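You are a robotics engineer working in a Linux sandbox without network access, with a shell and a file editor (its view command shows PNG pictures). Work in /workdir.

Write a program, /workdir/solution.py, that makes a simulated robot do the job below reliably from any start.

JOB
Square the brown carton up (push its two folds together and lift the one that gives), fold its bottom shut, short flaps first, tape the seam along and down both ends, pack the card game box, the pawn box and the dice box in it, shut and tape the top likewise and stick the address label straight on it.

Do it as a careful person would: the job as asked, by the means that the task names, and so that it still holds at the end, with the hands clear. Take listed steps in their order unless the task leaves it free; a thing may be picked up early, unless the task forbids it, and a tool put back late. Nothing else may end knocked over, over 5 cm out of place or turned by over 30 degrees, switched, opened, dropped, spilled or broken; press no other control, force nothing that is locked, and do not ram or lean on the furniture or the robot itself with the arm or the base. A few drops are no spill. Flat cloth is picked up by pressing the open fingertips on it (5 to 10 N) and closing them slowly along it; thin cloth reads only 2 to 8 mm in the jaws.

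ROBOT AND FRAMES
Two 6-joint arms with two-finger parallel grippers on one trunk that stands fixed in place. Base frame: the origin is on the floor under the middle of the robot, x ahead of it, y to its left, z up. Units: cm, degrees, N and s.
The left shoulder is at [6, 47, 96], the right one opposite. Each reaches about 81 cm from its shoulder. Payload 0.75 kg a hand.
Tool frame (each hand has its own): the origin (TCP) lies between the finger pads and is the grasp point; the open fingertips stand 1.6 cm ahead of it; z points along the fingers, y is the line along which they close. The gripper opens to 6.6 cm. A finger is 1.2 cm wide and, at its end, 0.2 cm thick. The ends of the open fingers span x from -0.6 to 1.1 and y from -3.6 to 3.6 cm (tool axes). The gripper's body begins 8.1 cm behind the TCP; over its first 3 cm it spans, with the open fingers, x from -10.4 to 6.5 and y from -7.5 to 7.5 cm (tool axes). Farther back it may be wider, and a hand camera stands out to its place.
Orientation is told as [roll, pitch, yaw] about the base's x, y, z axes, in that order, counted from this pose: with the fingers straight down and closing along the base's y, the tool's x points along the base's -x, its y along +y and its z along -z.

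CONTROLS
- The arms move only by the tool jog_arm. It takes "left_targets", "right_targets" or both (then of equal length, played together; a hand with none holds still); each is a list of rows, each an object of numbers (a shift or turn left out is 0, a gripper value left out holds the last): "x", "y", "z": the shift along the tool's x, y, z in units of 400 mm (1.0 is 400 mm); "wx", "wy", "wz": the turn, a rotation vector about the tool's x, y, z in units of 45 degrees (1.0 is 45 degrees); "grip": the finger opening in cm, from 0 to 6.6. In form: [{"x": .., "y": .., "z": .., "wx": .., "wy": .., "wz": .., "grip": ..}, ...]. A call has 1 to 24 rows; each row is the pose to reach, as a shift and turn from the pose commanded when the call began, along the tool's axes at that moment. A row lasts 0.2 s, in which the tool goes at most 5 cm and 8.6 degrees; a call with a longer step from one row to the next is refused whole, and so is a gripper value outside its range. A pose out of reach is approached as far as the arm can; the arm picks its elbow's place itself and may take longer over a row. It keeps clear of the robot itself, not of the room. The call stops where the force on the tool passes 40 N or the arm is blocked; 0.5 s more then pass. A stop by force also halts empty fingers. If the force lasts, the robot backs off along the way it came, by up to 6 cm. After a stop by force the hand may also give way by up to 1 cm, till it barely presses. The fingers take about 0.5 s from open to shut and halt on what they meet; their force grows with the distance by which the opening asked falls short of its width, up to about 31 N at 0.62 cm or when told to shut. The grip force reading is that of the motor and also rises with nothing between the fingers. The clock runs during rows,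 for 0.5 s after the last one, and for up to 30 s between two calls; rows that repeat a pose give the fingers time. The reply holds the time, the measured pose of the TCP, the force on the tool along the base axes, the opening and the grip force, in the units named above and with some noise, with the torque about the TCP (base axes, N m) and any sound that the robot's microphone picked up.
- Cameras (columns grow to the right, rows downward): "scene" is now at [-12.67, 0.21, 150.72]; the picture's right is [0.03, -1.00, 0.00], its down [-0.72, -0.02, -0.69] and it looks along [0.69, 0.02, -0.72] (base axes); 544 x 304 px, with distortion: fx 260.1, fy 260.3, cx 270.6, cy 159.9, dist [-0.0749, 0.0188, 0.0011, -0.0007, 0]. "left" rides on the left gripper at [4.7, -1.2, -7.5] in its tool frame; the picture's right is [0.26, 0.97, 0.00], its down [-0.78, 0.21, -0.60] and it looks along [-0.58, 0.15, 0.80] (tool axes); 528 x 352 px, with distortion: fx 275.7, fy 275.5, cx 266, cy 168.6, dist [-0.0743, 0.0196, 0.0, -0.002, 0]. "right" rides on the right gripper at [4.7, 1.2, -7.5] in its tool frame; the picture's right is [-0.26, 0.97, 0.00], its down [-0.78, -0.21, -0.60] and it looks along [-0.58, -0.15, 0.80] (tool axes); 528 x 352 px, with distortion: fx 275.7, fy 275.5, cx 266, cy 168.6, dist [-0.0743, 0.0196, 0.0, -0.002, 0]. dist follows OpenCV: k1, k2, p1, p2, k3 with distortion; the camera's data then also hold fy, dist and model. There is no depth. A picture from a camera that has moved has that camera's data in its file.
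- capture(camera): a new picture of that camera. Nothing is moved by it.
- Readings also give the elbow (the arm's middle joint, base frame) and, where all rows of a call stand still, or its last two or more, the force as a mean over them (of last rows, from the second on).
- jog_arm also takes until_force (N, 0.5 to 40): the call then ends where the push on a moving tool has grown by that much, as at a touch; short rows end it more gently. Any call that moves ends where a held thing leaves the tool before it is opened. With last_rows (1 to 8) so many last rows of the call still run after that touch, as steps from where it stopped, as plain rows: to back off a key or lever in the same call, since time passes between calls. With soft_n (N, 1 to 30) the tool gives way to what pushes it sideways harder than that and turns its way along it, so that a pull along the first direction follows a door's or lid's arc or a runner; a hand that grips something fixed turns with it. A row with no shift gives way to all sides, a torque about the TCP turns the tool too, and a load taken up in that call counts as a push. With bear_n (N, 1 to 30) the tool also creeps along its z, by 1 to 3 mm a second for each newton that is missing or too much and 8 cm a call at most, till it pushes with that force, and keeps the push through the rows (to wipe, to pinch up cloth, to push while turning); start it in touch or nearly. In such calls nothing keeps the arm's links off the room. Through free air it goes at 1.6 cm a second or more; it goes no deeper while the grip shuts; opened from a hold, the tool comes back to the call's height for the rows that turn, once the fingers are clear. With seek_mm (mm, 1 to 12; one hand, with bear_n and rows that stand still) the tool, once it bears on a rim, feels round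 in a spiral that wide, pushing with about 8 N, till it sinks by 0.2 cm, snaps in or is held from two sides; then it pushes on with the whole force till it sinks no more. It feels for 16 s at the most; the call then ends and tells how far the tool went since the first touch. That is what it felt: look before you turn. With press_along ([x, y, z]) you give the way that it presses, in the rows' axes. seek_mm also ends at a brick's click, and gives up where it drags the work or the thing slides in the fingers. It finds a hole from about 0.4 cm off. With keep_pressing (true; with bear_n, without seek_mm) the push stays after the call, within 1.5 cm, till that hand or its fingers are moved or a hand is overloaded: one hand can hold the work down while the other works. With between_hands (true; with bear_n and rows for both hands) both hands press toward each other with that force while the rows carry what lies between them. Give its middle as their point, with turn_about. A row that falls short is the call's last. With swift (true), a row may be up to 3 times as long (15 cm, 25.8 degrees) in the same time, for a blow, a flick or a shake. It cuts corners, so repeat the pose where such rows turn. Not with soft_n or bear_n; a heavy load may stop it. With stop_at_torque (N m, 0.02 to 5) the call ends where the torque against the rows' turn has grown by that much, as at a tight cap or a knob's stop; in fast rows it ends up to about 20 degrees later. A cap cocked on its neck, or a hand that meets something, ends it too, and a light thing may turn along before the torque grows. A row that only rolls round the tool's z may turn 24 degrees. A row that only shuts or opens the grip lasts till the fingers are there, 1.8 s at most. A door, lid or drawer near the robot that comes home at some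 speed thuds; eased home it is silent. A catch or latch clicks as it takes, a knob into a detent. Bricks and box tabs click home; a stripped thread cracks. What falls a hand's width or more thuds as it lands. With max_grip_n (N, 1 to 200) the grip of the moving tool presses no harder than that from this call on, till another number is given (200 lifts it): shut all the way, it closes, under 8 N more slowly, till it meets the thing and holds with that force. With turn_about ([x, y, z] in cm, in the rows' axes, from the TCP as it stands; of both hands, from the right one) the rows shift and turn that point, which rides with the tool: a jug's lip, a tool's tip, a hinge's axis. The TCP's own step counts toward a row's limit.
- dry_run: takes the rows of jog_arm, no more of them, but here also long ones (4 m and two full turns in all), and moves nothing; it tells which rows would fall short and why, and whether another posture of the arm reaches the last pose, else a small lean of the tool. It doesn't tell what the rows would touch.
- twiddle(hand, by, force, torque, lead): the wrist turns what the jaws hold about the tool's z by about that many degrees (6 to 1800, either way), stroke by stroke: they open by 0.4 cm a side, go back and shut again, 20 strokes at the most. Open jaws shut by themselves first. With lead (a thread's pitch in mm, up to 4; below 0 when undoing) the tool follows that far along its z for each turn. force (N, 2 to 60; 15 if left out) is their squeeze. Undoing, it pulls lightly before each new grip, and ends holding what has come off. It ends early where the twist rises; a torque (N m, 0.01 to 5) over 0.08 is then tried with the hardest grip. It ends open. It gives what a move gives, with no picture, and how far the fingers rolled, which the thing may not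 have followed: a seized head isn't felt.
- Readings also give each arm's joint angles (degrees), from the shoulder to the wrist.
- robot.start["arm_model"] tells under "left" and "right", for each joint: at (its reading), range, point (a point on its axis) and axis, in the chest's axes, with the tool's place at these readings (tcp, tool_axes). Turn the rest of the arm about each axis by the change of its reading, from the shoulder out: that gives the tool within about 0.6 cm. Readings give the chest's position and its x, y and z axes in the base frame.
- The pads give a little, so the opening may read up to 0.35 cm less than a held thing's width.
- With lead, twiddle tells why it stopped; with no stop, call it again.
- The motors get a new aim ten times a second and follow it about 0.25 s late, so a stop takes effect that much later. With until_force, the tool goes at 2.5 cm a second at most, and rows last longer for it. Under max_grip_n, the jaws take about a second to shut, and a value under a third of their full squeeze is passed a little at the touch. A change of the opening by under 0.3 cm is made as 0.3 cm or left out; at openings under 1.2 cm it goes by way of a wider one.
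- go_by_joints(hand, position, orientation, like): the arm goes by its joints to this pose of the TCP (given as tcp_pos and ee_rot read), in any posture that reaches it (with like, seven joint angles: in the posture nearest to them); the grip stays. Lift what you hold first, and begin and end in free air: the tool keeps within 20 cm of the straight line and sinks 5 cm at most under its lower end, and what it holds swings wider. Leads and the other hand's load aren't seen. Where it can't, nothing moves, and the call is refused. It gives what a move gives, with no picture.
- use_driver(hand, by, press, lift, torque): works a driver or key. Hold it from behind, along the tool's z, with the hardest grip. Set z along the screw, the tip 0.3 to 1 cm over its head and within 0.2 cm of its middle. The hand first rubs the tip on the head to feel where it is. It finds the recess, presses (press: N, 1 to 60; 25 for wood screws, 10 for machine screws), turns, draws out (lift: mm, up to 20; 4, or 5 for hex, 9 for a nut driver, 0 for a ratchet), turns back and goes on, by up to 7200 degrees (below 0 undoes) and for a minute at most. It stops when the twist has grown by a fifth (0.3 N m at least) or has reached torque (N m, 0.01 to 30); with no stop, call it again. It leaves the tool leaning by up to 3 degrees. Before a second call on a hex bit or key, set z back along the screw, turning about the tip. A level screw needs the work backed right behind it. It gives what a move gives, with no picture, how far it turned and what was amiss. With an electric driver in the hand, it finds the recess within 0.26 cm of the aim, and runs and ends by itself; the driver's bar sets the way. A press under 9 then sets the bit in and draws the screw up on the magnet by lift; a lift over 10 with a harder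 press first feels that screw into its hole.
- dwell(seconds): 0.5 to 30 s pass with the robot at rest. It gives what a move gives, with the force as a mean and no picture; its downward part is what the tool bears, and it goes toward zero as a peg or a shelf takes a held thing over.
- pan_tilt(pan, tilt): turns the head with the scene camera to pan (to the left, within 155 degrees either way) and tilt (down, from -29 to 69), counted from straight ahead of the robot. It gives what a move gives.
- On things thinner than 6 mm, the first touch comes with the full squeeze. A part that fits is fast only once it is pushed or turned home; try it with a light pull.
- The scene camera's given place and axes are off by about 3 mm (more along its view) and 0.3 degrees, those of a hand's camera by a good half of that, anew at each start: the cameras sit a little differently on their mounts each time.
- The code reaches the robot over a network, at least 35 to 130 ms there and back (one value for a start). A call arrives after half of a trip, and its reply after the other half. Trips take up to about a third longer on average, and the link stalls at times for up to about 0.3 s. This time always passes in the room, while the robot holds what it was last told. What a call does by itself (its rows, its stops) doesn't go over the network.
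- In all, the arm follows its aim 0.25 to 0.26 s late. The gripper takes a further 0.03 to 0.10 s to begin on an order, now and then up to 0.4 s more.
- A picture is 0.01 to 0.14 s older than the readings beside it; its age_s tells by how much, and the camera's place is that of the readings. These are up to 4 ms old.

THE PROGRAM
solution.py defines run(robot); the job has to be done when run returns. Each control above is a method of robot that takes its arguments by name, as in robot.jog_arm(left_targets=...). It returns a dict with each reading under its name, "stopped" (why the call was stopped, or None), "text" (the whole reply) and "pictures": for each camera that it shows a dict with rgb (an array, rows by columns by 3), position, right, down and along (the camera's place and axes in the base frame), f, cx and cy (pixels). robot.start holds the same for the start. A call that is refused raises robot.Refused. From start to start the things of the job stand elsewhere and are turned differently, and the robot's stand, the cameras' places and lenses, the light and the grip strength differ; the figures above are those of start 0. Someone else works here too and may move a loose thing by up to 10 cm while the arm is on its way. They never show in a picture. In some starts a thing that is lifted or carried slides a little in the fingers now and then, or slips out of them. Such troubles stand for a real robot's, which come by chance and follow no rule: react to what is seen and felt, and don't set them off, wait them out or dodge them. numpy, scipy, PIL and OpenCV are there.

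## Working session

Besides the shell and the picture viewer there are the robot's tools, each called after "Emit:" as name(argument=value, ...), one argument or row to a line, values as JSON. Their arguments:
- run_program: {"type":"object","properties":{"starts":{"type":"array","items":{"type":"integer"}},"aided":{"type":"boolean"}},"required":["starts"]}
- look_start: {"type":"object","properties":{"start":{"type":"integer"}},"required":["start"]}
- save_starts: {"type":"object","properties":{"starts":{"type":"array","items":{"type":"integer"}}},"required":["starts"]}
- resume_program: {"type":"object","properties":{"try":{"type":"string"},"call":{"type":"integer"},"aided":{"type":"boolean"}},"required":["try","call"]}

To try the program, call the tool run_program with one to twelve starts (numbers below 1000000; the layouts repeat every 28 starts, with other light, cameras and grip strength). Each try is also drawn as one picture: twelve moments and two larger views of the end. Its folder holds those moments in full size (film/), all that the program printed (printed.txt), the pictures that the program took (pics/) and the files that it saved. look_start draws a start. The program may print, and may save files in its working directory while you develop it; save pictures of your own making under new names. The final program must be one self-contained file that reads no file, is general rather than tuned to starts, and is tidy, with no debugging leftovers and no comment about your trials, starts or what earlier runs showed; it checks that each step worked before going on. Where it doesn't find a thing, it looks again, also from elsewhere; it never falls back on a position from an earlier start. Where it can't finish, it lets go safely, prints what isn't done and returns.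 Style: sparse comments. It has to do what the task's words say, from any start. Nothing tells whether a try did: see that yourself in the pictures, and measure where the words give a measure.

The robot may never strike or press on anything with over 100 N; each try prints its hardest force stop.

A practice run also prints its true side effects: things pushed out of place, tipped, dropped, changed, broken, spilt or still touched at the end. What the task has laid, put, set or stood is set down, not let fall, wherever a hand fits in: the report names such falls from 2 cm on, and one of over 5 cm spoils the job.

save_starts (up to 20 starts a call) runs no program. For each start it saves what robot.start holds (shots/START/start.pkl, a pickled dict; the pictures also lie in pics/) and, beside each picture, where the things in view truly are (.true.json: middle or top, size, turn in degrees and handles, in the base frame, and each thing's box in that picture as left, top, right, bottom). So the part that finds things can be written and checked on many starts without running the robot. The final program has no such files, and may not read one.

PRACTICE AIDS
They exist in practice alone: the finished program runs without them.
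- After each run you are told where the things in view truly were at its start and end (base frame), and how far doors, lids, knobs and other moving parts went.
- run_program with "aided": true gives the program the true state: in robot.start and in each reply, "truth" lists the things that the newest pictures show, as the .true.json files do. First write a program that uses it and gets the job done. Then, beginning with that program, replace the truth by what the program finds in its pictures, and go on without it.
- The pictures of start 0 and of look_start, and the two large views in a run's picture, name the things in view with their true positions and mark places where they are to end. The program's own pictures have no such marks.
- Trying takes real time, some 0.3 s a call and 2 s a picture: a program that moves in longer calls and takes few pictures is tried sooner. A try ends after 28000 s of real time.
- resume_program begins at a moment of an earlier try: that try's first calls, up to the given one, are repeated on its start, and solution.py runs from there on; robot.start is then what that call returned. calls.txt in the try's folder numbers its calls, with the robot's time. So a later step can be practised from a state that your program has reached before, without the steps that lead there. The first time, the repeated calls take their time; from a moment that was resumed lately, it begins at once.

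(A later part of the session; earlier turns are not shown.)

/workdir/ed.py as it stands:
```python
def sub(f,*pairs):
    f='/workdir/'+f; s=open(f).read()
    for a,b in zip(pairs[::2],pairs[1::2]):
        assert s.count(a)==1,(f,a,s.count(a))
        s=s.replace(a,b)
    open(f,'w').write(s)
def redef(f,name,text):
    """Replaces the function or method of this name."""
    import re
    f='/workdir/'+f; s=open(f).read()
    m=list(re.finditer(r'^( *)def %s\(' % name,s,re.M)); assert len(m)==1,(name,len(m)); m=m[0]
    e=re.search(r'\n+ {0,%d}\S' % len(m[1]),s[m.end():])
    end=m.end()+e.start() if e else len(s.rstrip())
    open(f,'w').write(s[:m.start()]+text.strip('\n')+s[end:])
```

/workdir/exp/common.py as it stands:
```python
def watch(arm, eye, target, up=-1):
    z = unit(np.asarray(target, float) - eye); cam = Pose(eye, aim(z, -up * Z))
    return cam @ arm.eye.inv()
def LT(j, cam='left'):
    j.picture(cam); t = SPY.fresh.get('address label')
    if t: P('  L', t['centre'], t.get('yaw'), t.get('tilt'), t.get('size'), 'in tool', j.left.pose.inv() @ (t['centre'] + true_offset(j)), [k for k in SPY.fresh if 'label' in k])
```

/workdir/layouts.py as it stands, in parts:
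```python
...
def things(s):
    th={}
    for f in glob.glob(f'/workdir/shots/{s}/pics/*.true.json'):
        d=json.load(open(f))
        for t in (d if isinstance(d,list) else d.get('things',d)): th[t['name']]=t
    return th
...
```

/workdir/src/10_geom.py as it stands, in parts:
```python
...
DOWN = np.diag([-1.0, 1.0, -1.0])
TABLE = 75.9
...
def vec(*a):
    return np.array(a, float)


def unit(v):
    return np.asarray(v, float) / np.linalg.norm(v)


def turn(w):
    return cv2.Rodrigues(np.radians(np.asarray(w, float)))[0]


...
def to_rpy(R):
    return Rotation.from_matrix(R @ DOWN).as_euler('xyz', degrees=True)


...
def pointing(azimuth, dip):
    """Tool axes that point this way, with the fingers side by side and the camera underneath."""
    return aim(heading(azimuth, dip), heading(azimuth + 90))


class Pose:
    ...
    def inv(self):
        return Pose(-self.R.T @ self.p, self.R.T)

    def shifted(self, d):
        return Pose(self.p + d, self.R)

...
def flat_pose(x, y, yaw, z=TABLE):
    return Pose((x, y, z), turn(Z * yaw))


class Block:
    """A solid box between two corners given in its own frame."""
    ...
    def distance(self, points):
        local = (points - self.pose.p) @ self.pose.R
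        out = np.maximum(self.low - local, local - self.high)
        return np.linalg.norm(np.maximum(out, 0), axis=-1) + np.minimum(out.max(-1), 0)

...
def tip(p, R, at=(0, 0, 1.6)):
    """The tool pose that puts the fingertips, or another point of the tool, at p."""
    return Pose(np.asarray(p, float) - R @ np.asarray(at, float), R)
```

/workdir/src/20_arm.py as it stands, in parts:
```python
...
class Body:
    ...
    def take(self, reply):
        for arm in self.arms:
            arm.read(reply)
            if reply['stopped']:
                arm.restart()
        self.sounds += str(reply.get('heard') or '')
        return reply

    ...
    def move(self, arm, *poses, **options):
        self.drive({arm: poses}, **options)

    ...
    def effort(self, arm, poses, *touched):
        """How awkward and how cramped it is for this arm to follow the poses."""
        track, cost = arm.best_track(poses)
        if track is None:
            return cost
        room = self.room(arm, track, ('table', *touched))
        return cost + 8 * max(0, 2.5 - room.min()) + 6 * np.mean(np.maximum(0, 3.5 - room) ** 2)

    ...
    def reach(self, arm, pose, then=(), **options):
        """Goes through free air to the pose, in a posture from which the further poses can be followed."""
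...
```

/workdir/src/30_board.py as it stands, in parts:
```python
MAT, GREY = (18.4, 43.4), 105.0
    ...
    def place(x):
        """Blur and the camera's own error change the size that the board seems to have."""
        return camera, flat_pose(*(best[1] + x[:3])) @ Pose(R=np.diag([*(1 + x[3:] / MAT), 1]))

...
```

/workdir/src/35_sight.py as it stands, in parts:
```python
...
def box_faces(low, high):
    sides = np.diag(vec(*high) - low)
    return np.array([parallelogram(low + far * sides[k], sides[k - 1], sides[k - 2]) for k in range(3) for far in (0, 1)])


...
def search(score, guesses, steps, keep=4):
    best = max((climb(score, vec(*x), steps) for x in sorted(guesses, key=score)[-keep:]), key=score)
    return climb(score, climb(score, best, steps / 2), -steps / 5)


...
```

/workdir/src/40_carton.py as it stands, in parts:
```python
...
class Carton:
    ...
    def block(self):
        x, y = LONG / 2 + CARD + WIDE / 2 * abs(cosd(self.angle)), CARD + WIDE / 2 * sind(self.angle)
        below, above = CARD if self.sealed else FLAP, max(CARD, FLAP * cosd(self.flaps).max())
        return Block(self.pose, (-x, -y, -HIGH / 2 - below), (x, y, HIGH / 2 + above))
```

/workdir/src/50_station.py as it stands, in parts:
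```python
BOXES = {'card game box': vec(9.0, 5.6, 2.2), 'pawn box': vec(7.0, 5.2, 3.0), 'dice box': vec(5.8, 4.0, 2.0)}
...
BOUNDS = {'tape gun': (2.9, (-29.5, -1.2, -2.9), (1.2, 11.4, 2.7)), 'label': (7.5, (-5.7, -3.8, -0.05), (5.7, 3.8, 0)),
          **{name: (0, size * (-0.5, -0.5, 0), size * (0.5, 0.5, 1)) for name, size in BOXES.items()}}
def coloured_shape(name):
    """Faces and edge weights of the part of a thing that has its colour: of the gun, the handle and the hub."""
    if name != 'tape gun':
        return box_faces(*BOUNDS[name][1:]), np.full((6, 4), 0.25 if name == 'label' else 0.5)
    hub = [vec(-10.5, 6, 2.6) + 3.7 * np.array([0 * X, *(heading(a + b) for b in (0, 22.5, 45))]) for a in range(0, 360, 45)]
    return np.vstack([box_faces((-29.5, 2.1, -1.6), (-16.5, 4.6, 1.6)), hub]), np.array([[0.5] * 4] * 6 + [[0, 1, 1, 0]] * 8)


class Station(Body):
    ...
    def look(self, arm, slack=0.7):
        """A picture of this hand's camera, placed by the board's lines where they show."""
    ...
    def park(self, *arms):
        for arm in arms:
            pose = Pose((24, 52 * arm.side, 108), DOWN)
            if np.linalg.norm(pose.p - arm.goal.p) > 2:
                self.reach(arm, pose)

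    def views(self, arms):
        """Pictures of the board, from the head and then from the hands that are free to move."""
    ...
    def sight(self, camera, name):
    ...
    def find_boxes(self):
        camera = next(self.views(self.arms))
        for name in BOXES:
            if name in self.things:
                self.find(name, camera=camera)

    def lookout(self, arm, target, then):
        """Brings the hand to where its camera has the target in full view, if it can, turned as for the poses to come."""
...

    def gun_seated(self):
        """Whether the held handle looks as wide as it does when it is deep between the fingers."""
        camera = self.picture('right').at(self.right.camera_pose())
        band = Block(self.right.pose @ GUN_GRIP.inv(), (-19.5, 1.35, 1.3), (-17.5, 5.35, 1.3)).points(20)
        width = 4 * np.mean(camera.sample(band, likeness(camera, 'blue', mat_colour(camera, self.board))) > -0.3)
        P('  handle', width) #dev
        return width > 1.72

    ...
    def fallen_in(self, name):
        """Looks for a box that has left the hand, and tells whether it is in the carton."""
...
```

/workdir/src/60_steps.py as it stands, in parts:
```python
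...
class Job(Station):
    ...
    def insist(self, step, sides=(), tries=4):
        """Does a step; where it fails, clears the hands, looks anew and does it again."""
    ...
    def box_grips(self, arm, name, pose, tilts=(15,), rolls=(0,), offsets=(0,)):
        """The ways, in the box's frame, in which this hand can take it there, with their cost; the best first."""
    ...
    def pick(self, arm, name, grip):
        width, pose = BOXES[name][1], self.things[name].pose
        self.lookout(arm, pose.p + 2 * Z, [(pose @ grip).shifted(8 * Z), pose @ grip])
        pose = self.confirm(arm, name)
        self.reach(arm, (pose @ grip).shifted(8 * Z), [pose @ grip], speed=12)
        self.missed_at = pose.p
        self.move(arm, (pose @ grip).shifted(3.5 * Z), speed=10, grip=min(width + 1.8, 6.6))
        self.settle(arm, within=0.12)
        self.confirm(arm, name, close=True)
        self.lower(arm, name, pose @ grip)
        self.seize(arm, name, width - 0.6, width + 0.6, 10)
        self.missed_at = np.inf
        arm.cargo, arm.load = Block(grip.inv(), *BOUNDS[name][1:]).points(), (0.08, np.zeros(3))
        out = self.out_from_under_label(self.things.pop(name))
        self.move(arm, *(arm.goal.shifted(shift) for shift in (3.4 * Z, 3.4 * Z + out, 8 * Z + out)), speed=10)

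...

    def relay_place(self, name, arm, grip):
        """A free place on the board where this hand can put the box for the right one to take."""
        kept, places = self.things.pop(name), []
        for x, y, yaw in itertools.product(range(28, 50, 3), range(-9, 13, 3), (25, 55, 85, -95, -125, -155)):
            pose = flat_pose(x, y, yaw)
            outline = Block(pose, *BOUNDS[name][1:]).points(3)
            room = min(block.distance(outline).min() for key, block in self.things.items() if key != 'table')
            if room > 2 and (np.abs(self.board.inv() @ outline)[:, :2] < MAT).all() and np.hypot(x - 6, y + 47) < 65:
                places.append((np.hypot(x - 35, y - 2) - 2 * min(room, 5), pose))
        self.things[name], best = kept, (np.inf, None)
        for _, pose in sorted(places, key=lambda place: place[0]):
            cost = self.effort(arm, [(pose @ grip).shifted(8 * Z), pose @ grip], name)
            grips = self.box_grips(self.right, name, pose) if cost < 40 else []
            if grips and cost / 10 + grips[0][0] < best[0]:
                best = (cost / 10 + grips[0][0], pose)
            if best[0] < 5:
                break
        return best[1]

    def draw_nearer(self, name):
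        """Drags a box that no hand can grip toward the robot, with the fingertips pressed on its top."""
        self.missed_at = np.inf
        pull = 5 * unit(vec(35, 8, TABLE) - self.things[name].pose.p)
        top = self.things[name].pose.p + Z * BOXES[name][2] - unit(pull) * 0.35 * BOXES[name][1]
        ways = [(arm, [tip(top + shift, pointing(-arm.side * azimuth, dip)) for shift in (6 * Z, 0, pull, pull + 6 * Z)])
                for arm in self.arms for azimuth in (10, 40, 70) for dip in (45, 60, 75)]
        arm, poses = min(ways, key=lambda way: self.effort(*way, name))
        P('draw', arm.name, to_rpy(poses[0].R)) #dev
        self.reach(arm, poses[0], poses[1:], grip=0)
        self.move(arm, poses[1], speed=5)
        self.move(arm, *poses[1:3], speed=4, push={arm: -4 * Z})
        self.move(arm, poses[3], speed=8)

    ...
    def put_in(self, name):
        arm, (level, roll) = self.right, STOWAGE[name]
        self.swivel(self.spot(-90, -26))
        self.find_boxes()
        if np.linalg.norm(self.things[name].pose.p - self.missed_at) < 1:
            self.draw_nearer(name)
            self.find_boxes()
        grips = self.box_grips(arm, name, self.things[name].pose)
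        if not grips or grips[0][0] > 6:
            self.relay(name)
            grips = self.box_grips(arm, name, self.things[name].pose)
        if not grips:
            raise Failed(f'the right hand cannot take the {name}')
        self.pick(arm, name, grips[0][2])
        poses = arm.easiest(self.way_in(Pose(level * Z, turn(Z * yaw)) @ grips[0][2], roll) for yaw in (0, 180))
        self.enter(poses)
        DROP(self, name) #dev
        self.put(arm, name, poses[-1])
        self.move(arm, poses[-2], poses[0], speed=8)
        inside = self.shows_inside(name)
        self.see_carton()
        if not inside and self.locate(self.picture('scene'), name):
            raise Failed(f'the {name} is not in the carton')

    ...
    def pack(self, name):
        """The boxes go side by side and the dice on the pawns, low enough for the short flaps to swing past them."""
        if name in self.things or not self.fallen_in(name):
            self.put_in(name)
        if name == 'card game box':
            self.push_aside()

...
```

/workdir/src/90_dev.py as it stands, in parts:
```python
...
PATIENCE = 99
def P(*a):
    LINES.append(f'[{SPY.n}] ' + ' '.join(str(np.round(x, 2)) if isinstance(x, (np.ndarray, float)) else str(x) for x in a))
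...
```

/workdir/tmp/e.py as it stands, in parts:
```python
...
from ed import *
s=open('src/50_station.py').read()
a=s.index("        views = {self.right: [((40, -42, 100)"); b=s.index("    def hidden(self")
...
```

```bash
cd /workdir && cat src/35_sight.py; grep -n "def TP" -A14 src/90_dev.py; grep -n "def true_box" -A8 src/90_dev.py; ./pic 3 1 109_start49:288 109_start49:291 109_start49:296
```

```text
def likeness(camera, colour, grey):
    """For each pixel, from -1 to 1, whether it has this colour; grey is the mat's colour in this camera."""
    image = cv2.GaussianBlur(camera.image, (0, 0), 0.5)
    red, green, blue = np.moveaxis(np.log(0.91 * image / grey + 0.09), -1, 0)
    warm, yellow = red - green, green - blue
    if colour == 'brown':
        # Overexposed card looks yellow.
        warm = np.maximum(warm, np.minimum(image[..., 0] / 100 - 2, 0.3))
    lead = {'green': lambda: np.minimum(-warm - 0.14, yellow),
            'blue': lambda: np.minimum(blue - red - 0.2, -2 * yellow - 0.08),
            'red': lambda: np.minimum(warm - 0.27, warm - 1.3 * yellow - 0.15),
            'brown': lambda: np.min([yellow + warm / 2 - 0.25, 2 * warm + 0.1, 1.3 * yellow + 0.35 - warm], 0),
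            'white': lambda: np.minimum(green - 0.25, 0.75 - 3 * np.hypot(warm, yellow + 0.05)) / 2}[colour]()
    # Deep shade and the glare on glossy things tell little.
    least, most = -1, np.clip(2 * red + 1.4, 0.5, 1) if colour == 'red' else 1
    if colour == 'brown':
        least = -np.clip(camera.image.max(-1) / 15 - 0.8, 0.05, 1)
    elif colour == 'white':
        lead = np.maximum(lead, image.min(-1) / 200 - 1.1)
    else:
        glare = np.clip(np.min([red, green, blue], 0) / 0.3 - 0.4, 0, 1)
        lead, least = lead + 0.05 * glare, 0.9 * glare - 1
    return np.clip(lead / 0.12, least, most).astype(np.float32)


def parallelogram(corner, a, b):
    return np.array([corner, corner + a, corner + a + b, corner + b])


def box_faces(low, high):
    sides = np.diag(vec(*high) - low)
    return np.array([parallelogram(low + far * sides[k], sides[k - 1], sides[k - 2]) for k in range(3) for far in (0, 1)])


def in_view(eye, points, faces):
    """Which of the points no face hides."""
    a, b = faces[:, 1] - faces[:, 0], faces[:, 3] - faces[:, 0]
    frames = np.linalg.inv(np.stack([a, b, np.cross(a, b)], 1))
    start, rays = (eye - faces[:, :1]) @ frames, (points - eye) @ frames
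    part = -start[..., 2] / (rays[..., 2] + 1e-9)
    hits = np.abs(start[..., :2] + part[..., None] * rays[..., :2] - 0.5).max(-1) < 0.495
    return ~(hits & (part > 0) & ((1 - part) * np.linalg.norm(points - eye, axis=1) > 0.7)).any(0)


def climb(score, x, steps):
    """The values near x with the best score."""
    options = dict(initial_simplex=np.vstack([x, x + np.diag(steps)]), xatol=0.1, fatol=1.0, maxfev=45 * len(x))
    return minimize(lambda x: -score(x), x, method='Nelder-Mead', options=options).x


def search(score, guesses, steps, keep=4):
    best = max((climb(score, vec(*x), steps) for x in sorted(guesses, key=score)[-keep:]), key=score)
    return climb(score, climb(score, best, steps / 2), -steps / 5)


class Sight:
    """Judges how well a shape of one colour agrees with a picture.

    A shape is a set of four-sided faces and, for each of their edges, how plainly it should show."""
    FINE = 3

    def __init__(self, camera, evidence, hidden):
        self.camera = camera
        self.coarse = evidence * ~hidden
        self.evidence = cv2.resize(self.coarse, None, fx=self.FINE, fy=self.FINE)
        self.tones = cv2.GaussianBlur(np.log(camera.image + 25), (0, 0), 0.5)
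        self.tones[hidden] = np.nan

    def cover(self, faces, margin=0):
        """The shape's silhouette and the evidence round it."""
        uv, size = (self.camera.project(faces) + 0.5) * self.FINE - 0.5, np.array(self.evidence.shape[::-1])
        low = np.clip(uv.min((0, 1)).astype(int) - margin, 0, size - 1)
        high = np.clip(uv.max((0, 1)).astype(int) + margin + 2, low + 1, size)
        mask = np.zeros((high - low)[::-1], np.uint8)
        for face in np.round((uv - low) * 16).astype(np.int32):
            cv2.fillConvexPoly(mask, face, 1, shift=4)
        return mask, self.evidence[low[1]:high[1], low[0]:high[0]]

    def edges(self, faces, weights):
        """Length in pixels and strength, from 0 to 1, of the pieces of edge that are in view."""
        starts, runs = faces[weights > 0], (np.roll(faces, -1, 1) - faces)[weights > 0]
        points = (starts[:, None] + runs[:, None] * np.linspace(0.07, 0.93, 8)[:, None]).reshape(-1, 3)
        uv = self.camera.project(points)
        along = np.repeat(uv[7::8] - uv[::8], 8, 0) / 7
        length = np.linalg.norm(along, axis=1) + 1e-6
        normal = 0.8 * along[:, ::-1] * (1, -1) / length[:, None]
        step = np.linalg.norm(np.subtract(*self.camera.pixels([uv + normal, uv - normal], self.tones)), axis=1)
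        shown = in_view(self.camera.pose.p, points, faces) & ~np.isnan(step)
        return (length * np.repeat(weights[weights > 0], 8))[shown], step[shown] / (step[shown] + 0.3)

    def score(self, faces, weights):
        mask, evidence = self.cover(faces)
        length, strength = self.edges(faces, weights)
        return cv2.mean(evidence, mask)[0] * cv2.countNonZero(mask) / self.FINE ** 2 + 2.5 * length @ (strength - 0.15)

    def quality(self, faces):
        """How much more of the colour there is inside the shape than just outside, less for what doesn't show."""
        centimetre = self.FINE * self.camera.f[0] / np.linalg.norm(faces.mean((0, 1)) - self.camera.pose.p)
        mask, evidence = self.cover(faces, int(1.5 * centimetre))
        away = cv2.distanceTransform(1 - mask, cv2.DIST_L2, 3) / centimetre
        plain, ring = np.abs(evidence) > 0.52, (away > 0.5) & (away < 1.4)
        inside, outside = evidence[plain & (mask > 0)] > 0, evidence[(evidence != 0) & ring] > 0.52
        if not len(inside) or not len(outside):
            return 0.0
        shown = (evidence[mask > 0] != 0).mean() * np.isfinite(self.camera.sample(faces)).mean()
        return inside.mean() - outside.mean() - (1 - shown) ** 2

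    def patches(self, board, z, size, count=4):
        """Where, on this level over the board, the colour is most like a patch of this size."""
        points = ground(self.camera, board, np.add(MAT, 12), 0.5, z)[1]
        colour = np.nan_to_num(self.camera.sample(points, self.coarse)).clip(0)
        response = cv2.GaussianBlur(colour, (0, 0), 0.7 * size) - cv2.GaussianBlur(colour, (0, 0), 1.4 * size)
        tops = (response == cv2.dilate(response, np.ones((11, 11)))) & (response > 0.08)
        return points[tops][np.argsort(-response[tops])[:count]]
150:def TP(j, name, pose):
151-    full = next((k for k in SPY.truth if name in k and 'feeder' not in k), None)
152-    if not pose: return P('  see', name, f'NONE q{j.seen[0]:.2f}')
153-    if not full: return P('  see', name, pose.p[:2], round(pose.yaw), f'q{j.seen[0]:.2f}')
154-    d = pose.minus(true_pose(j, name)); P('  see', name, f'q{j.seen[0]:.2f} err', np.round(d[3:5], 1), round(wrap(d[2], 180)), '' if full in SPY.fresh else '(old)')
155-def TROUBLE(j):
156-    import traceback; P('   at', *[f.name for f in traceback.extract_tb(sys.exc_info()[2])][1:]); j.picture('scene'); SPY.troubles = SPY.__dict__.get('troubles', 0) + 1
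157-    if SPY.troubles > PATIENCE: raise RuntimeError('enough')
158-def TS(j, c, like, sides):
159-    SPY.cases.append((SPY.n, pack(like), sides))
160-    try:
161-        t = true_carton(j, like); d = (c or like).pose.minus(t.pose); e = f'err {np.round(d[3:5], 1)} {d[2]:.1f} th{(c or like).angle - t.angle:+.0f} {np.round((c or like).flaps - t.flaps)}'
162-    except Exception: e = ''
163-    P('  see', c and CS(c), f'q{j.seen[0]:.2f}', e)
164-    if e and HELP and (not c or np.abs(d[3:5]).max() > 1 or abs(d[2]) > 4 or np.abs(c.flaps - t.flaps).max() > 20): P('  TRUTH USED', CS(t)); return t
130:def true_box(job, name):
131-    t = SPY.truth[name]; return W(job) @ flat_pose(*t['centre'][:2], t['yaw'] + 90)
132-def true_gun(job):
133-    t = next((t for k, t in SPY.truth.items() if 'tape gun' in k), None)
134-    K = W(job) @ flat_pose(*t['centre'][:2], t['yaw'], 78.8) if t else job.board @ flat_pose(-0.5, -31.6, 10.4, 2.9)
135-    return K @ Pose((14.15, -5.1, 0))
136-def held_gun(j):
137-    t = next((t for k, t in SPY.fresh.items() if 'tape gun' in k), None)
138-    if not t: return None
```

View /workdir/tmp/m.png

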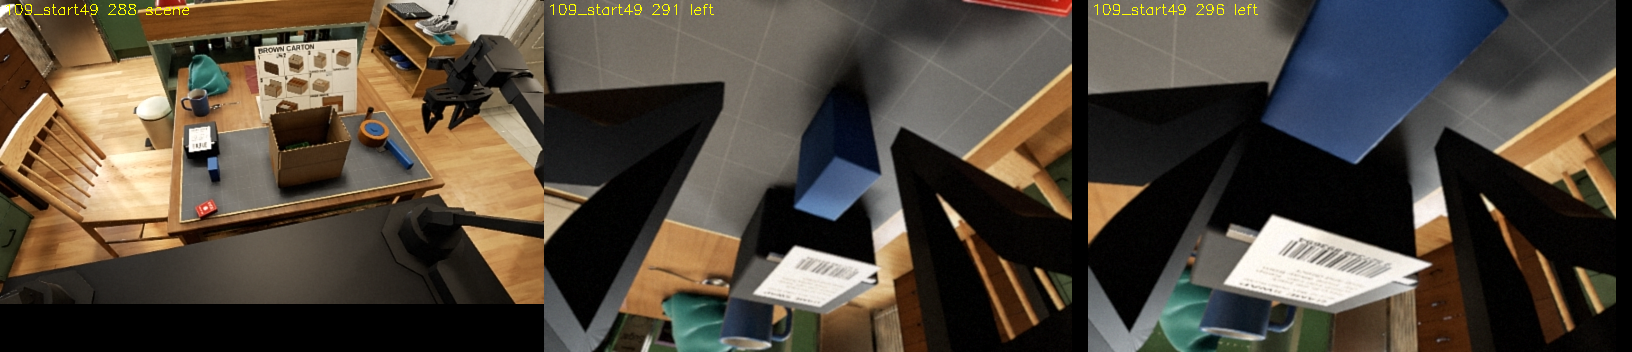

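```bash
cd /workdir && cp -r src old/src_109 && python3 - <<'E'
from ed import *
sub('src/50_station.py',
"""    def gun_seated(self):""",
"""    def stance(self, name):
        \"\"\"The block that a box makes, flat, on a side or on an end, as the head and a hand see it together.\"\"\"
        near = self.things[name].pose.p
        arm, head = self.left if near[1] > -5 else self.right, self.sight(next(self.views(self.arms)), name)
        self.lookout(arm, near + 4 * Z, [Pose(near + 14 * Z, DOWN)])
        hand, weights = self.sight(self.look(arm), name), coloured_shape(name)[1]
        guesses = list(itertools.product(*(near[:2, None] + np.arange(-4, 5, 2)), range(0, 180, 30)))

        def fit(size):
            corners = size * (-0.5, -0.5, 0), size * (0.5, 0.5, 1)

            def score(x):
                faces = flat_pose(*x) @ box_faces(*corners)
                return 4 * head.score(faces, weights) + hand.score(faces, weights)

            x = search(score, guesses, vec(1, 1, 10))
            P('  stance', size, round(score(x)), x) #dev
            return score(x), Block(flat_pose(*x), *corners)

        return max(map(fit, BOXES[name][np.array([(0, 1, 2), (0, 2, 1), (1, 2, 0)])]), key=lambda fit: fit[0])[1]

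    def gun_seated(self):""")
redef('src/60_steps.py','draw_nearer','''
    def stroke(self, name, points, dips, force=0):
        """Takes the shut fingertips through these points on a box, and looks where that has left it."""
        points = [points[0] + 6 * Z, *points, points[-1] + 6 * Z]
        ways = [(arm, [tip(point, pointing(-arm.side * azimuth, dip)) for point in points])
                for arm in self.arms for azimuth in (10, 40, 70) for dip in dips]
        self.park(*self.arms)
        arm, poses = min(ways, key=lambda way: self.effort(*way, name))
        P('stroke', force, arm.name, to_rpy(poses[0].R)) #dev
        self.reach(arm, poses[0], poses[1:], grip=0)
        self.move(arm, poses[1], speed=5)
        self.move(arm, *poses[1:-1], speed=4, push={arm: -force * Z})
        self.move(arm, poses[-1], speed=8)
        self.missed_at = np.inf
        self.find_boxes()

    def draw_nearer(self, name):
        """Drags a box that no hand can grip toward the robot, by its top."""
        pull = 5 * unit(vec(35, 8, TABLE) - self.things[name].pose.p)
        top = self.things[name].pose.p + Z * BOXES[name][2] - unit(pull) * 0.35 * BOXES[name][1]
        self.stroke(name, [top, top + pull], (45, 60, 75), 4)

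    def lay_flat(self, name):
        """Tips a box that stands on a side or an end over to where there is room; False if it lies flat."""
        box = self.stance(name)
        _, half, height = box.high
        if height == BOXES[name][2]:
            return False
        ways = [box.pose @ Pose((0, side * half, 0), turn(Z * (90 - 90 * side))) for side in (1, -1)]
        edge = max(ways, key=lambda way: self.free_room(name, Block(way, -box.high * X, box.high[[0, 2, 1]])))
        self.things[name], touch = box, vec(0, -2 * half - 0.5, height - 0.9)
        self.stroke(name, edge @ [touch - 1.3 * Y, *(turn(-X * angle) @ touch for angle in (0, 15, 30, 50))], (75, 90))
        return True
''')
sub('src/60_steps.py',
"""        self.missed_at = pose.p
""","",
"""        width, pose = BOXES[name][1], self.things[name].pose
""","""        width, pose = BOXES[name][1], self.things[name].pose
        self.missed_at = pose.p
""",
"""        if np.linalg.norm(self.things[name].pose.p - self.missed_at) < 1:
            self.draw_nearer(name)
            self.find_boxes()
""","""        if np.linalg.norm(self.things[name].pose.p - self.missed_at) < 2 and not self.lay_flat(name):
            self.draw_nearer(name)
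""",
"""        if name in self.things or not self.fallen_in(name):
            self.put_in(name)
""","""        if name not in self.things and not self.fallen_in(name):
            self.lay_flat(name)
        if name in self.things:
            self.put_in(name)
""",
"""    def relay_place(self""",
"""    def free_room(self, name, block):
        \"\"\"How far this box would be from other things if it made this block; below zero where it is off the mat.\"\"\"
        outline = block.points(3)
        margin = (MAT - np.abs(self.board.inv() @ outline)[:, :2]).min()
        room = min(other.distance(outline).min() for key, other in self.things.items() if key not in ('table', name))
        return room if margin > 0 else margin

    def relay_place(self""")
redef('src/60_steps.py','relay_place','''
    def relay_place(self, name, arm, grip):
        """A free place on the board where this hand can put the box for the right one to take."""
        places, best = [], (np.inf, None)
        for x, y, yaw in itertools.product(range(28, 50, 3), range(-9, 13, 3), (25, 55, 85, -95, -125, -155)):
            pose = flat_pose(x, y, yaw)
            room = self.free_room(name, Block(pose, *BOUNDS[name][1:]))
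            if room > 2 and np.hypot(x - 6, y + 47) < 65:
                places.append((np.hypot(x - 35, y - 2) - 2 * min(room, 5), pose))
        for _, pose in sorted(places, key=lambda place: place[0]):
            cost = self.effort(arm, [(pose @ grip).shifted(8 * Z), pose @ grip], name)
            grips = self.box_grips(self.right, name, pose) if cost < 40 else []
            if grips and cost / 10 + grips[0][0] < best[0]:
                best = (cost / 10 + grips[0][0], pose)
            if best[0] < 5:
                break
        return best[1]
''')
E
grep -n "^MAT" src/*.py; sed -n '/def fallen_in/,/def watch/p' src/50_station.py; grep -n "RESUME" src/90_dev.py exp/common.py
cat > exp/x.py <<'E'
HELP = False; PATIENCE = 4
def experiment(j):
    j.insist(partial(j.pack, 'pawn box'), tries=4)
    P('ALL DONE')
E
NODRY=1 ./mk exp/x.py 109_start49 282
```

```text
src/30_board.py:3:MAT, GREY = (18.4, 43.4), 105.0
src/30_board.py:21:MAT_POINTS = np.random.default_rng(0).uniform(-1, 1, (3000, 3)) * (*MAT, 0)
    def fallen_in(self, name):
        """Looks for a box that has left the hand, and tells whether it is in the carton."""
        if self.shows_inside(name):
            return True
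        self.find(name)
        if self.carton.block().distance(self.things[name].pose.p + Z) < 0:
            del self.things[name]
        return name not in self.things

    def watch_carton(self, sides=(), slack=1.2):
src/90_dev.py:65:    global SPY, RESUME
src/90_dev.py:66:    if RESUME and ' ' in RESUME[0]:
src/90_dev.py:70:        c = min(RESUME[0].split(), key=gap_).split(':'); RESUME = (c[0], int(c[1]))
src/90_dev.py:72:    SPY = Spy(robot, RESUME[1] if RESUME else 0)
src/90_dev.py:73:    if RESUME:
src/90_dev.py:74:        old = pickle.load(open(f'/workdir/runs/{RESUME[0]}/dev.pkl', 'rb'))
src/90_dev.py:75:        job = Job.__new__(Job); job.__dict__.update(unpack(pickle.loads(old['snaps'][RESUME[1]]))); job.robot = SPY; job.__dict__.setdefault('sounds', '')
src/90_dev.py:80:        SPY.snaps = {k: v for k, v in old['snaps'].items() if k <= RESUME[1]}
src/90_dev.py:82:            if e['n'] <= RESUME[1]:
```

```bash
cd /workdir && tail -8 solution.py && grep -n "def lay_flat\|def stance\|def stroke\|def free_room\|RESUME =" solution.py && python3 -m py_compile solution.py && echo ok
```

```text
    return cam @ arm.eye.inv()
def LT(j, cam='left'):
    j.picture(cam); t = SPY.fresh.get('address label')
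    if t: P('  L', t['centre'], t.get('yaw'), t.get('tilt'), t.get('size'), 'in tool', j.left.pose.inv() @ (t['centre'] + true_offset(j)), [k for k in SPY.fresh if 'label' in k])
HELP = False; PATIENCE = 4
def experiment(j):
    j.insist(partial(j.pack, 'pawn box'), tries=4)
    P('ALL DONE')
1248:    def stance(self, name):
1895:    def free_room(self, name, block):
1919:    def stroke(self, name, points, dips, force=0):
1940:    def lay_flat(self, name):
2209:        c = min(RESUME[0].split(), key=gap_).split(':'); RESUME = (c[0], int(c[1]))
2329:RESUME = ('109_start49', 282)
ok
```

Emit:
resume_program(
  try="109_start49",
  call=282,
  aided=true,
)

```text
start 49: the program ran to its end; ended at 608 s after 66 calls; force stops 0; side effects: none; picture: runs/110_start49/film.png
truly, at the start (base frame, cm): brown carton middle [45.2, -17.6, 76.1], turned -91.0 degrees; card game box middle [33.6, -0.2, 77.0], turned -147.0 degrees; brown carton inside top [40.8, -17.5, 84.2], turned -91.0 degrees; pawn box middle [47.5, 6.5, 77.4], turned -8.0 degrees; dice box middle [31.3, 9.9, 76.9], turned -162.0 degrees; address label middle [56.7, 9.7, 83.4], turned -91.0 degrees; brown carton left bottom flap middle [36.5, -14.4, 76.7], turned to 0.0 degrees (shut 90.0, open 0.0); brown carton front bottom flap middle [36.1, -17.4, 76.1], turned to 0.0 degrees (shut 90.0, open 0.0); brown carton back bottom flap middle [35.8, -33.4, 77.0], turned to 0.0 degrees (shut 90.0, open 0.0); label feeder middle [59.3, 9.7, 79.6], turned -91.0 degrees; brown carton left wall middle [45.3, -14.6, 76.7], turned to 2.0 degrees (shut 90.0, open 0.0); brown carton back wall middle [44.9, -33.5, 77.0], turned to 178.0 degrees (shut 90.0, open 0.0); packing board middle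 [47.1, -25.6, 75.4], turned -91.0 degrees; brown carton left top flap middle [54.0, -14.7, 76.7], turned to 0.0 degrees (shut 90.0, open 0.0); brown carton front top flap middle [54.3, -17.7, 76.1], turned to 0.0 degrees (shut 90.0, open 0.0); brown carton back top flap middle [54.0, -33.7, 77.0], turned to 0.0 degrees (shut 90.0, open 0.0)
truly, at the end (base frame, cm): brown carton middle [35.9, -24.9, 81.1], turned 90.0 degrees; card game box middle [49.0, -24.8, 77.7], turned -177.0 degrees; pawn box middle [42.3, -25.5, 78.0], turned 178.0 degrees; dice box middle [31.3, 9.9, 76.9], turned -162.0 degrees; address label middle [56.7, 9.7, 83.4], turned -91.0 degrees; brown carton left top flap middle [44.1, -36.4, 89.9], turned to 0.0 degrees (shut 90.0, open 0.0); brown carton front top flap middle [35.9, -24.9, 90.3], turned to -0.2 degrees (shut 90.0, open 0.0); brown carton left wall middle [44.1, -36.4, 81.1], turned to 92.1 degrees (shut 90.0, open 0.0); blue tape gun middle [46.7, -57.0, 78.8], turned 10.0 degrees; brown carton back top flap middle [52.4, -25.5, 90.3], turned to -1.4 degrees (shut 90.0, open 0.0); brown carton front bottom flap middle [40.0, -24.9, 76.1], turned to 90.3 degrees (shut 90.0, open 0.0)
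truly, parts that move: brown carton left bottom flap turns from 90 (shut) to 0 (open) degrees: 0 at the start, 0 to 156.2 on the way, 90 at the end; brown carton front bottom flap turns from 90 (shut) to 0 (open) degrees: 0 at the start, 0 to 90.4 on the way, 90.3 at the end; brown carton back bottom flap turns from 90 (shut) to 0 (open) degrees: 0 at the start, -2.4 to 90.4 on the way, 90.3 at the end; brown carton left wall turns from 90 (shut) to 0 (open) degrees: 2 at the start, 2 to 135 on the way, 92.1 at the end; brown carton back wall turns from 90 (shut) to 0 (open) degrees: 178 at the start, 45 to 178 on the way, 87.9 at the end; brown carton left top flap turns from 90 (shut) to 0 (open) degrees: 0 at the start, 0 to 0 on the way, 0 at the end; brown carton front top flap turns from 90 (shut) to 0 (open) degrees: 0 at the start, -2.8 to 1.1 on the way, -0.2 at the end; brown carton back top flap turns from 90 (shut) to 0 (open) degrees: 0 at the start, -1.9 to 3.8 on the way, -1.4 at the end
```

```bash
cd /workdir && ./lg 110_start49 | cut -c1-170 | head -50; ./lg 109_start76 | sed -n '/\[2[0-9]\]/,/\[7[0-9]\]/p' | cut -c1-170 | head -40;  ./lg 109_start48 | grep "near f" | cut -c1-600
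```

```text
runs/110_start49
[284] inside 0
[284] boxes c [-0.7 4.3 1.8] 7/0 p [-30.6 1.1 3.5] 9/90
[286] inside 0
[286] boxes c [-0.7 4.3 1.8] 7/0 p [-30.6 1.1 3.5] 9/90
[288] see pawn box NONE q0.64
[289] see pawn box NONE q0.64
[291] see pawn box NONE q0.45
[293] see pawn box q0.75 err [1.5 0.1] 70 
[297] stance [7 5.2 3] 2650 [48.19 6.11 5.12]
[297] stance [7 3 5.2] 4495 [46.28 5.02 7.9]
[297] stance [5.2 3 7] 4801 [45.36 4.85 7.59]
[298] stroke 0 left [0 -15 -10]
[304] see pawn box q0.99 err [0.4 0.2] -1 
[305] pawn box relay left [37 0 75.9] -155.0 [9.31 -14.81 -2.4] [-0.27 -0.24 2.49]
[307] see pawn box q1.00 err [-0 0.1] 1 
[312] see pawn box q0.86 err [0.1 0] 1 
[314] l tip [44.6 9.8 76.7] miss [0.2 0.1 -0.1 0 -0.1 -0.1] F [-1.3 0.8 3] w 5.3
[318] l tip [36.7 -0.2 77] miss [-0.1 0.1 -0.2 -0.2 -0.1 0.2] F [1.6 -0.1 4.2] w 5.15
[323] see pawn box q0.99 err [0.1 0.1] 0 
[328] see pawn box q0.86 err [0 0.1] 0 
[330] r tip [37.2 -0.2 76.5] miss [-0.4 -0 0 0.1 -0.2 -0.3] F [0.1 0 1.9] w 5.1
[336] see [43.7 -25.8 81.2] yaw -90.6 th 92.4 [0 0 0 0] q0.93 err [0.4 -0] -1.1 th+0 [0 0 2 0]
[340] r tip [42.3 -26.2 83.5] miss [-0.4 -0 0.2 0 -0.2 -0.1] F [-0.1 0.7 2.1] w 5.1
[342] r tip [42.3 -26.1 78.5] miss [-0.3 -0.6 -0.2 0.1 -0.1 0.3] F [-4.2 -2.5 14.3] w 5.07
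[346] inside 1798
[346] boxes c [-0.7 5.2 1.8] 4/0 p [0.1 -1.5 2.1] -1/177
[348] see [44.4 -25.7 81.2] yaw -90.9 th 92.4 [0 0 0 0] q0.98 err [0.3 -0.1] -0.8 th+0 [0 0 1 0]
[348] ALL DONE
[348] real time 271.1
[22] see [42.3 -19.5 76.8] yaw 88.4 z [1 -0.03 0] th 3.7 [0 0 0 0] q0.99 err [-0.1 -0.1] -0.1 th+2 [0 0 0 0]
[26] l tip [40.6 0.1 76.6] miss [-0.5 0.2 0.9 0.2 -0.2 0.4] F [-3.4 19.2 6.6] w 0.0
[26] r tip [39.4 -34.6 78.7] miss [0.7 0.1 -0.4 -0.1 0.5 -0] F [-0.9 -14.3 -3.7] w 6.62
[27] C [42.5 -18.9 77.6] yaw 87.8 z [1 -0.04 -0] th 2.0 [0 -0 0 0]
[28] l tip [40.6 0.1 76.6] miss [-0.6 -0.1 0.6 0.3 -0.2 0.3] F [-0.7 15.7 1.8] w 0.0
[28] r tip [39.6 -34.5 80.6] miss [0.6 -0 -0.6 0.1 0.2 -0.1] F [-1.1 -14.7 -3.7] w 6.62
[29] C [42.7 -18.9 78.6] yaw 88.2 z [1 -0.03 0] th 2.0 [0 -0 0 0]
[32] STOPPED jog_arm stopped in row 6 (left hand): the force on the tool passed its limit at 44 N (the readings are from after the stop); the commanded pose is now the me
[32] PRINT stopped in row 6 (left hand): the force on the tool passed its limit at 44 N (the readings are from after the stop); the commanded pose is now the measured one
[32] at square_up press drive play
[39] see [43.8 -22 76.8] yaw 85.0 z [1 -0.09 0] th 3.8 [0 0 0 0] q0.99 err [-0 -0.3] -0.1 th+1 [0 0 -0 -0]
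[39] shift 6 lean (0, 5)
[42] see [43.6 -22 76.9] yaw 84.0 z [0.99 -0.1 0] th 4.6 [0 0 0 0] q0.98 err [-0.2 -0.4] -1.4 th+2 [0 0 -0 -0]
[45] PRINT the fold slipped off the fingers; trying again
[45] at square_up press
[50] see [41.6 -18.4 76.8] yaw 85.9 z [1 -0.07 0] th 3.8 [0 0 0 0] q0.99 err [-0.1 -0.2] -0.8 th+2 [0 0 -0 -0]
[50] shift 6.61 lean (0, 0)
[53] see [41.6 -18.2 76.8] yaw 87.0 z [1 -0.05 0] th 3.5 [0 0 0 0] q0.99 err [-0.1 -0.1] 0.4 th+1 [0 0 -0 -0]
[57] l tip [40.8 1.3 76.8] miss [-0.8 0.2 0.7 0.2 -0.3 0.6] F [-6 29.9 9.7] w 0.0
[57] r tip [38 -33.3 78.7] miss [0.6 -0 0 0 0.4 -0.1] F [-3.4 -21.2 -2.4] w 6.62
[58] C [41.8 -17.8 77.4] yaw 86.3 z [1 -0.06 -0] th 8.2 [-0 -0 0 0]
[59] l tip [40.9 1.2 76.8] miss [-1.1 -0.2 0.8 0.3 -0.4 0.6] F [0.5 22.5 4.8] w 0.0
[59] r tip [38.1 -33 80.8] miss [1 -0.3 -0.4 0.1 0.3 0.1] F [-1.7 -18.7 -0.8] w 6.62
[60] C [42 -17.7 78.4] yaw 86.2 z [1 -0.07 -0] th 15.8 [-0 -0 0 0]
[74] see [42 -17.6 84.3] yaw 85.4 z [1 -0.08 0] th 90.0 [0 0 0 0] q1.00 err [0.1 -0.1] -0.4 th+2 [0 0 -0 -0]
[197] near f5.4 sk0 sl-2.0 y2.3 (-12.5,-0.4,-1.1) (-12.4,-0.4,-1.7)R (-12.5,-0.9,-5.3) (-12.6,-1.5,-6.5) (-12.5,-2.6,-4.2) (-12.5,-2.5,-4.2) (-12.4,-2.6,-6.6) (-12.6,-2.7,-6.9) (-12.6,-0.7,-4.3) (-12.5,-0.8,-4.2) (-12.6,-0.7,-6.7) (-12.4,-0.8,-6.7) (-12.5,-3.8,-4.4) (-12.5,-3.8,-4.4) (-12.4,-3.8,-6.6) (-12.4,-3.8,-6.7) (-12.6,0.1,-4.3) (-12.5,0.1,-4.2)R (-12.4,-0.0,-6.6)
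[501] near f5.4 sk0 sl-1.0 y0.4 (-12.8,0.6,-1.1) (-12.9,0.3,-1.7)R (-12.8,-0.3,-4.7)R
```

```bash
cd /workdir && grep -l "at square_up" runs/08[5-9]*/log.txt runs/09*/log.txt runs/10*/log.txt; ls -d runs/08[5-9]*/log.txt runs/09*/log.txt runs/10*/log.txt | wc -l; grep -h "near f" runs/09[3-9]*/log.txt runs/10*/log.txt | awk '{n=gsub(/\(/,"(");c[n]++}END{for(k in c)print k,c[k]}' | sort -n | tr '\n' ';'; echo; cat src/45_tape.py; cat tapes | head -30
```

```text
runs/095_start102/log.txt
runs/097_start124/log.txt
runs/109_start76/log.txt
98
3 103;4 8;19 1;


# The gun's frame: the origin in the roller, x from the handle to the roller, y toward the roll.
GUN_TILT, GUN_PIVOT = 45, vec(-19.3, 3.35, 0)
GUN_OUTLINE = np.array([(x, y, z) for x, y in ((1, -1), (0, 3), (-7, 10), (-14, 10), (-12, 0.5)) for z in (-2.9, 2.7)]
                       + [(-29.5, 3.35, 0)])
WALL_ROLL, TOP_ROLL = 12.6, 1.5


def gun_grip(tilt):
    """The tool in the gun's frame once the gun has swung by this angle in the fingers."""
    return tip((-18.7, 3.35, -1.7), turn(180 * Z) @ DOWN).turned(-tilt * Y, vec(-18.7, 0, -1.3))


GUN_GRIP = gun_grip(GUN_TILT + 2)


def tipped(gun, angle):
    """The tool's pose when it has raised the lying gun about its nose by this angle."""
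    return gun.turned(gun.R @ Y * angle, gun @ vec(1.0, -0.5, -2.9)) @ gun_grip(angle)


def gun_at(x, z, slope, y=0.0):
    """The gun in the frame on the carton's top, whose x runs along the seam away from the robot."""
    axes = np.column_stack([vec(cosd(slope), 0, -sind(slope)), vec(sind(slope), 0, cosd(slope)), -Y])
    return Pose((x, y, z), axes)


class Strip:
    """Lays tape with the held gun; the rip of the roll tells that it sticks."""

    def __init__(self, body, top):
        self.body, self.arm, self.top = body, body.right, top
        self.skew = self.slide = self.aside = self.lean = 0.0
        self.forces = {'far': 4.8, 'top': 4.8, 'near': 5.4}

    def held(self, skew):
        return GUN_GRIP.turned(-Z * skew, GUN_PIVOT).shifted(-X * self.slide)

    def roller(self, skew=None):
        return (self.top.inv() @ self.arm.pose @ self.held(self.skew if skew is None else skew).inv()).p

    def go(self, x, z, slope, push=np.zeros(3), speed=4):
        self.arm.contact = self.held(self.skew).inv().p
        pose = self.top @ gun_at(x, z, slope, self.aside + self.lean) @ self.held(self.skew)
        self.body.move(self.arm, pose, speed=speed, push={self.arm: self.top.R @ push})
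        TR(self, push) #dev

    @staticmethod
    def place(face, along):
        """Where the roller stands on this face, the gun's slope there, and the face's normal."""
        if face == 'top':
            return along, TOP_ROLL, 73 + 0.7 * along, Z
        return (WALL_ROLL, along, 95, X) if face == 'far' else (-WALL_ROLL, along, 24, -X)

    def hover(self, face, along, gap, speed=4):
        x, z, slope, normal = self.place(face, along)
        self.skew = self.lean = 0.0
        self.go(x + gap * normal[0], z + gap * normal[2], slope, speed=speed)

    def press(self, face, along, force):
        """Rolls there under this force, and learns from the touch how the gun has given way in the fingers."""
        x, z, slope, normal = self.place(face, along)
        self.go(x, z, slope, -force * normal)
        if face == 'far':
            self.skew = min(np.arange(-3, 16, 0.25), key=lambda skew: abs(self.roller(skew)[0] - x))
        else:
            self.slide = np.clip(self.slide + (self.roller() - (x, 0, z)) @ normal, -2, 2)
        self.lean = np.clip(self.lean + 0.6 * (self.aside - self.roller()[1]), -0.6, 0.6)

    def land(self, face, along):
        self.hover(face, along, 0.6)
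        self.body.settle(self.arm)
        self.press(face, along, 3)
        self.press(face, along, self.forces[face])

    def roll(self, face, behind, along):
        """Rolls on to this place and tells whether tape has come, if need be under more force."""
        if behind != along:
            if face == 'top':
                self.body.heard('rip')
            self.press(face, along, self.forces[face])
        if self.body.heard('rip'):
            return True
        for force in np.arange(self.forces[face] + 0.8, 6.5, 0.8):
            self.press(face, along, force)
            if self.body.heard('rip'):
                self.forces[face] = force
                return True
        return False

    def stick(self, face, behind, along):
        """Lays the tape up to this place; where none comes, the roller is off the seam and tries to either side."""
        middle, first = self.aside, behind == along
        for shift in (0, -0.9, 0.9, -1.9, 1.9):
            if shift:
                self.hover(face, along, 1.0)
                self.aside = middle + shift
                self.hover(face, behind, 1.0)
                self.land(face, behind)
            if self.roll(face, behind, along):
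                self.aside += 0.4 * first * np.sign(shift)
                return
        raise Failed('the tape has not stuck all along')

    def run(self, face, stations, halfway=None):
        self.body.heard('rip')
        self.land(face, stations[0])
        for k, along in enumerate(stations):
            self.stick(face, stations[max(k - 1, 0)], along)
            if k == 2 and halfway:
                halfway()
        P(face, f'f{self.forces[face]:.1f} sk{self.skew:.0f} sl{self.slide:.1f} y{self.aside:.1f}', *ROLL); ROLL.clear() #dev
        self.hover(face, stations[-1], 1.2)

    def leave(self):
        """Takes the gun from wherever it is to the carton's right."""
        gun = self.top.inv() @ self.arm.goal @ GUN_GRIP.inv()
        out = gun.shifted(X * np.sign(gun.p[0]) * 2 * (gun.p[2] < 1 and abs(gun.p[0]) > 11))
        up = out.shifted(Z * max(0, 4 - gun.p[2]))
        aside = gun_at(0.7 * gun.p[0], 6, 75, -22)
        self.body.move(self.arm, *(self.top @ pose @ GUN_GRIP for pose in (out, up, aside)), speed=12)
#!/usr/bin/env python3
# tapes run... : scene crops after each taping -> tmp/m.png
from lib import *
tiles = []
for run in sys.argv[1:]:
    d = load(run)
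    for n in [e['n'] for e in d['log'] if e['call'] == 'capture' and e['fn'][-4:-2] == ['seal', 'see_carton']]:
        j, cam = snap(run, n); c = cam.project(j.carton.rim.p - 4 * Z); k = 2.3; size = 280
        im = cv2.warpAffine(cam.image, np.c_[np.eye(2) * k, size / 2 - k * c], (size, size), flags=cv2.INTER_CUBIC)
        im = (255 * (im.clip(0, 255) / 255) ** 0.7).astype(np.uint8); cv2.putText(im, f'{run}:{n}', (3, 14), 0, 0.5, (255, 255, 0), 1); tiles.append(im)
    load.cache_clear()
sheet(tiles, min(6, len(tiles)))
```

```bash
cd /workdir && ./tapes 109_start48 109_start52 109_start53 109_start76
```

```text
(no output)
```

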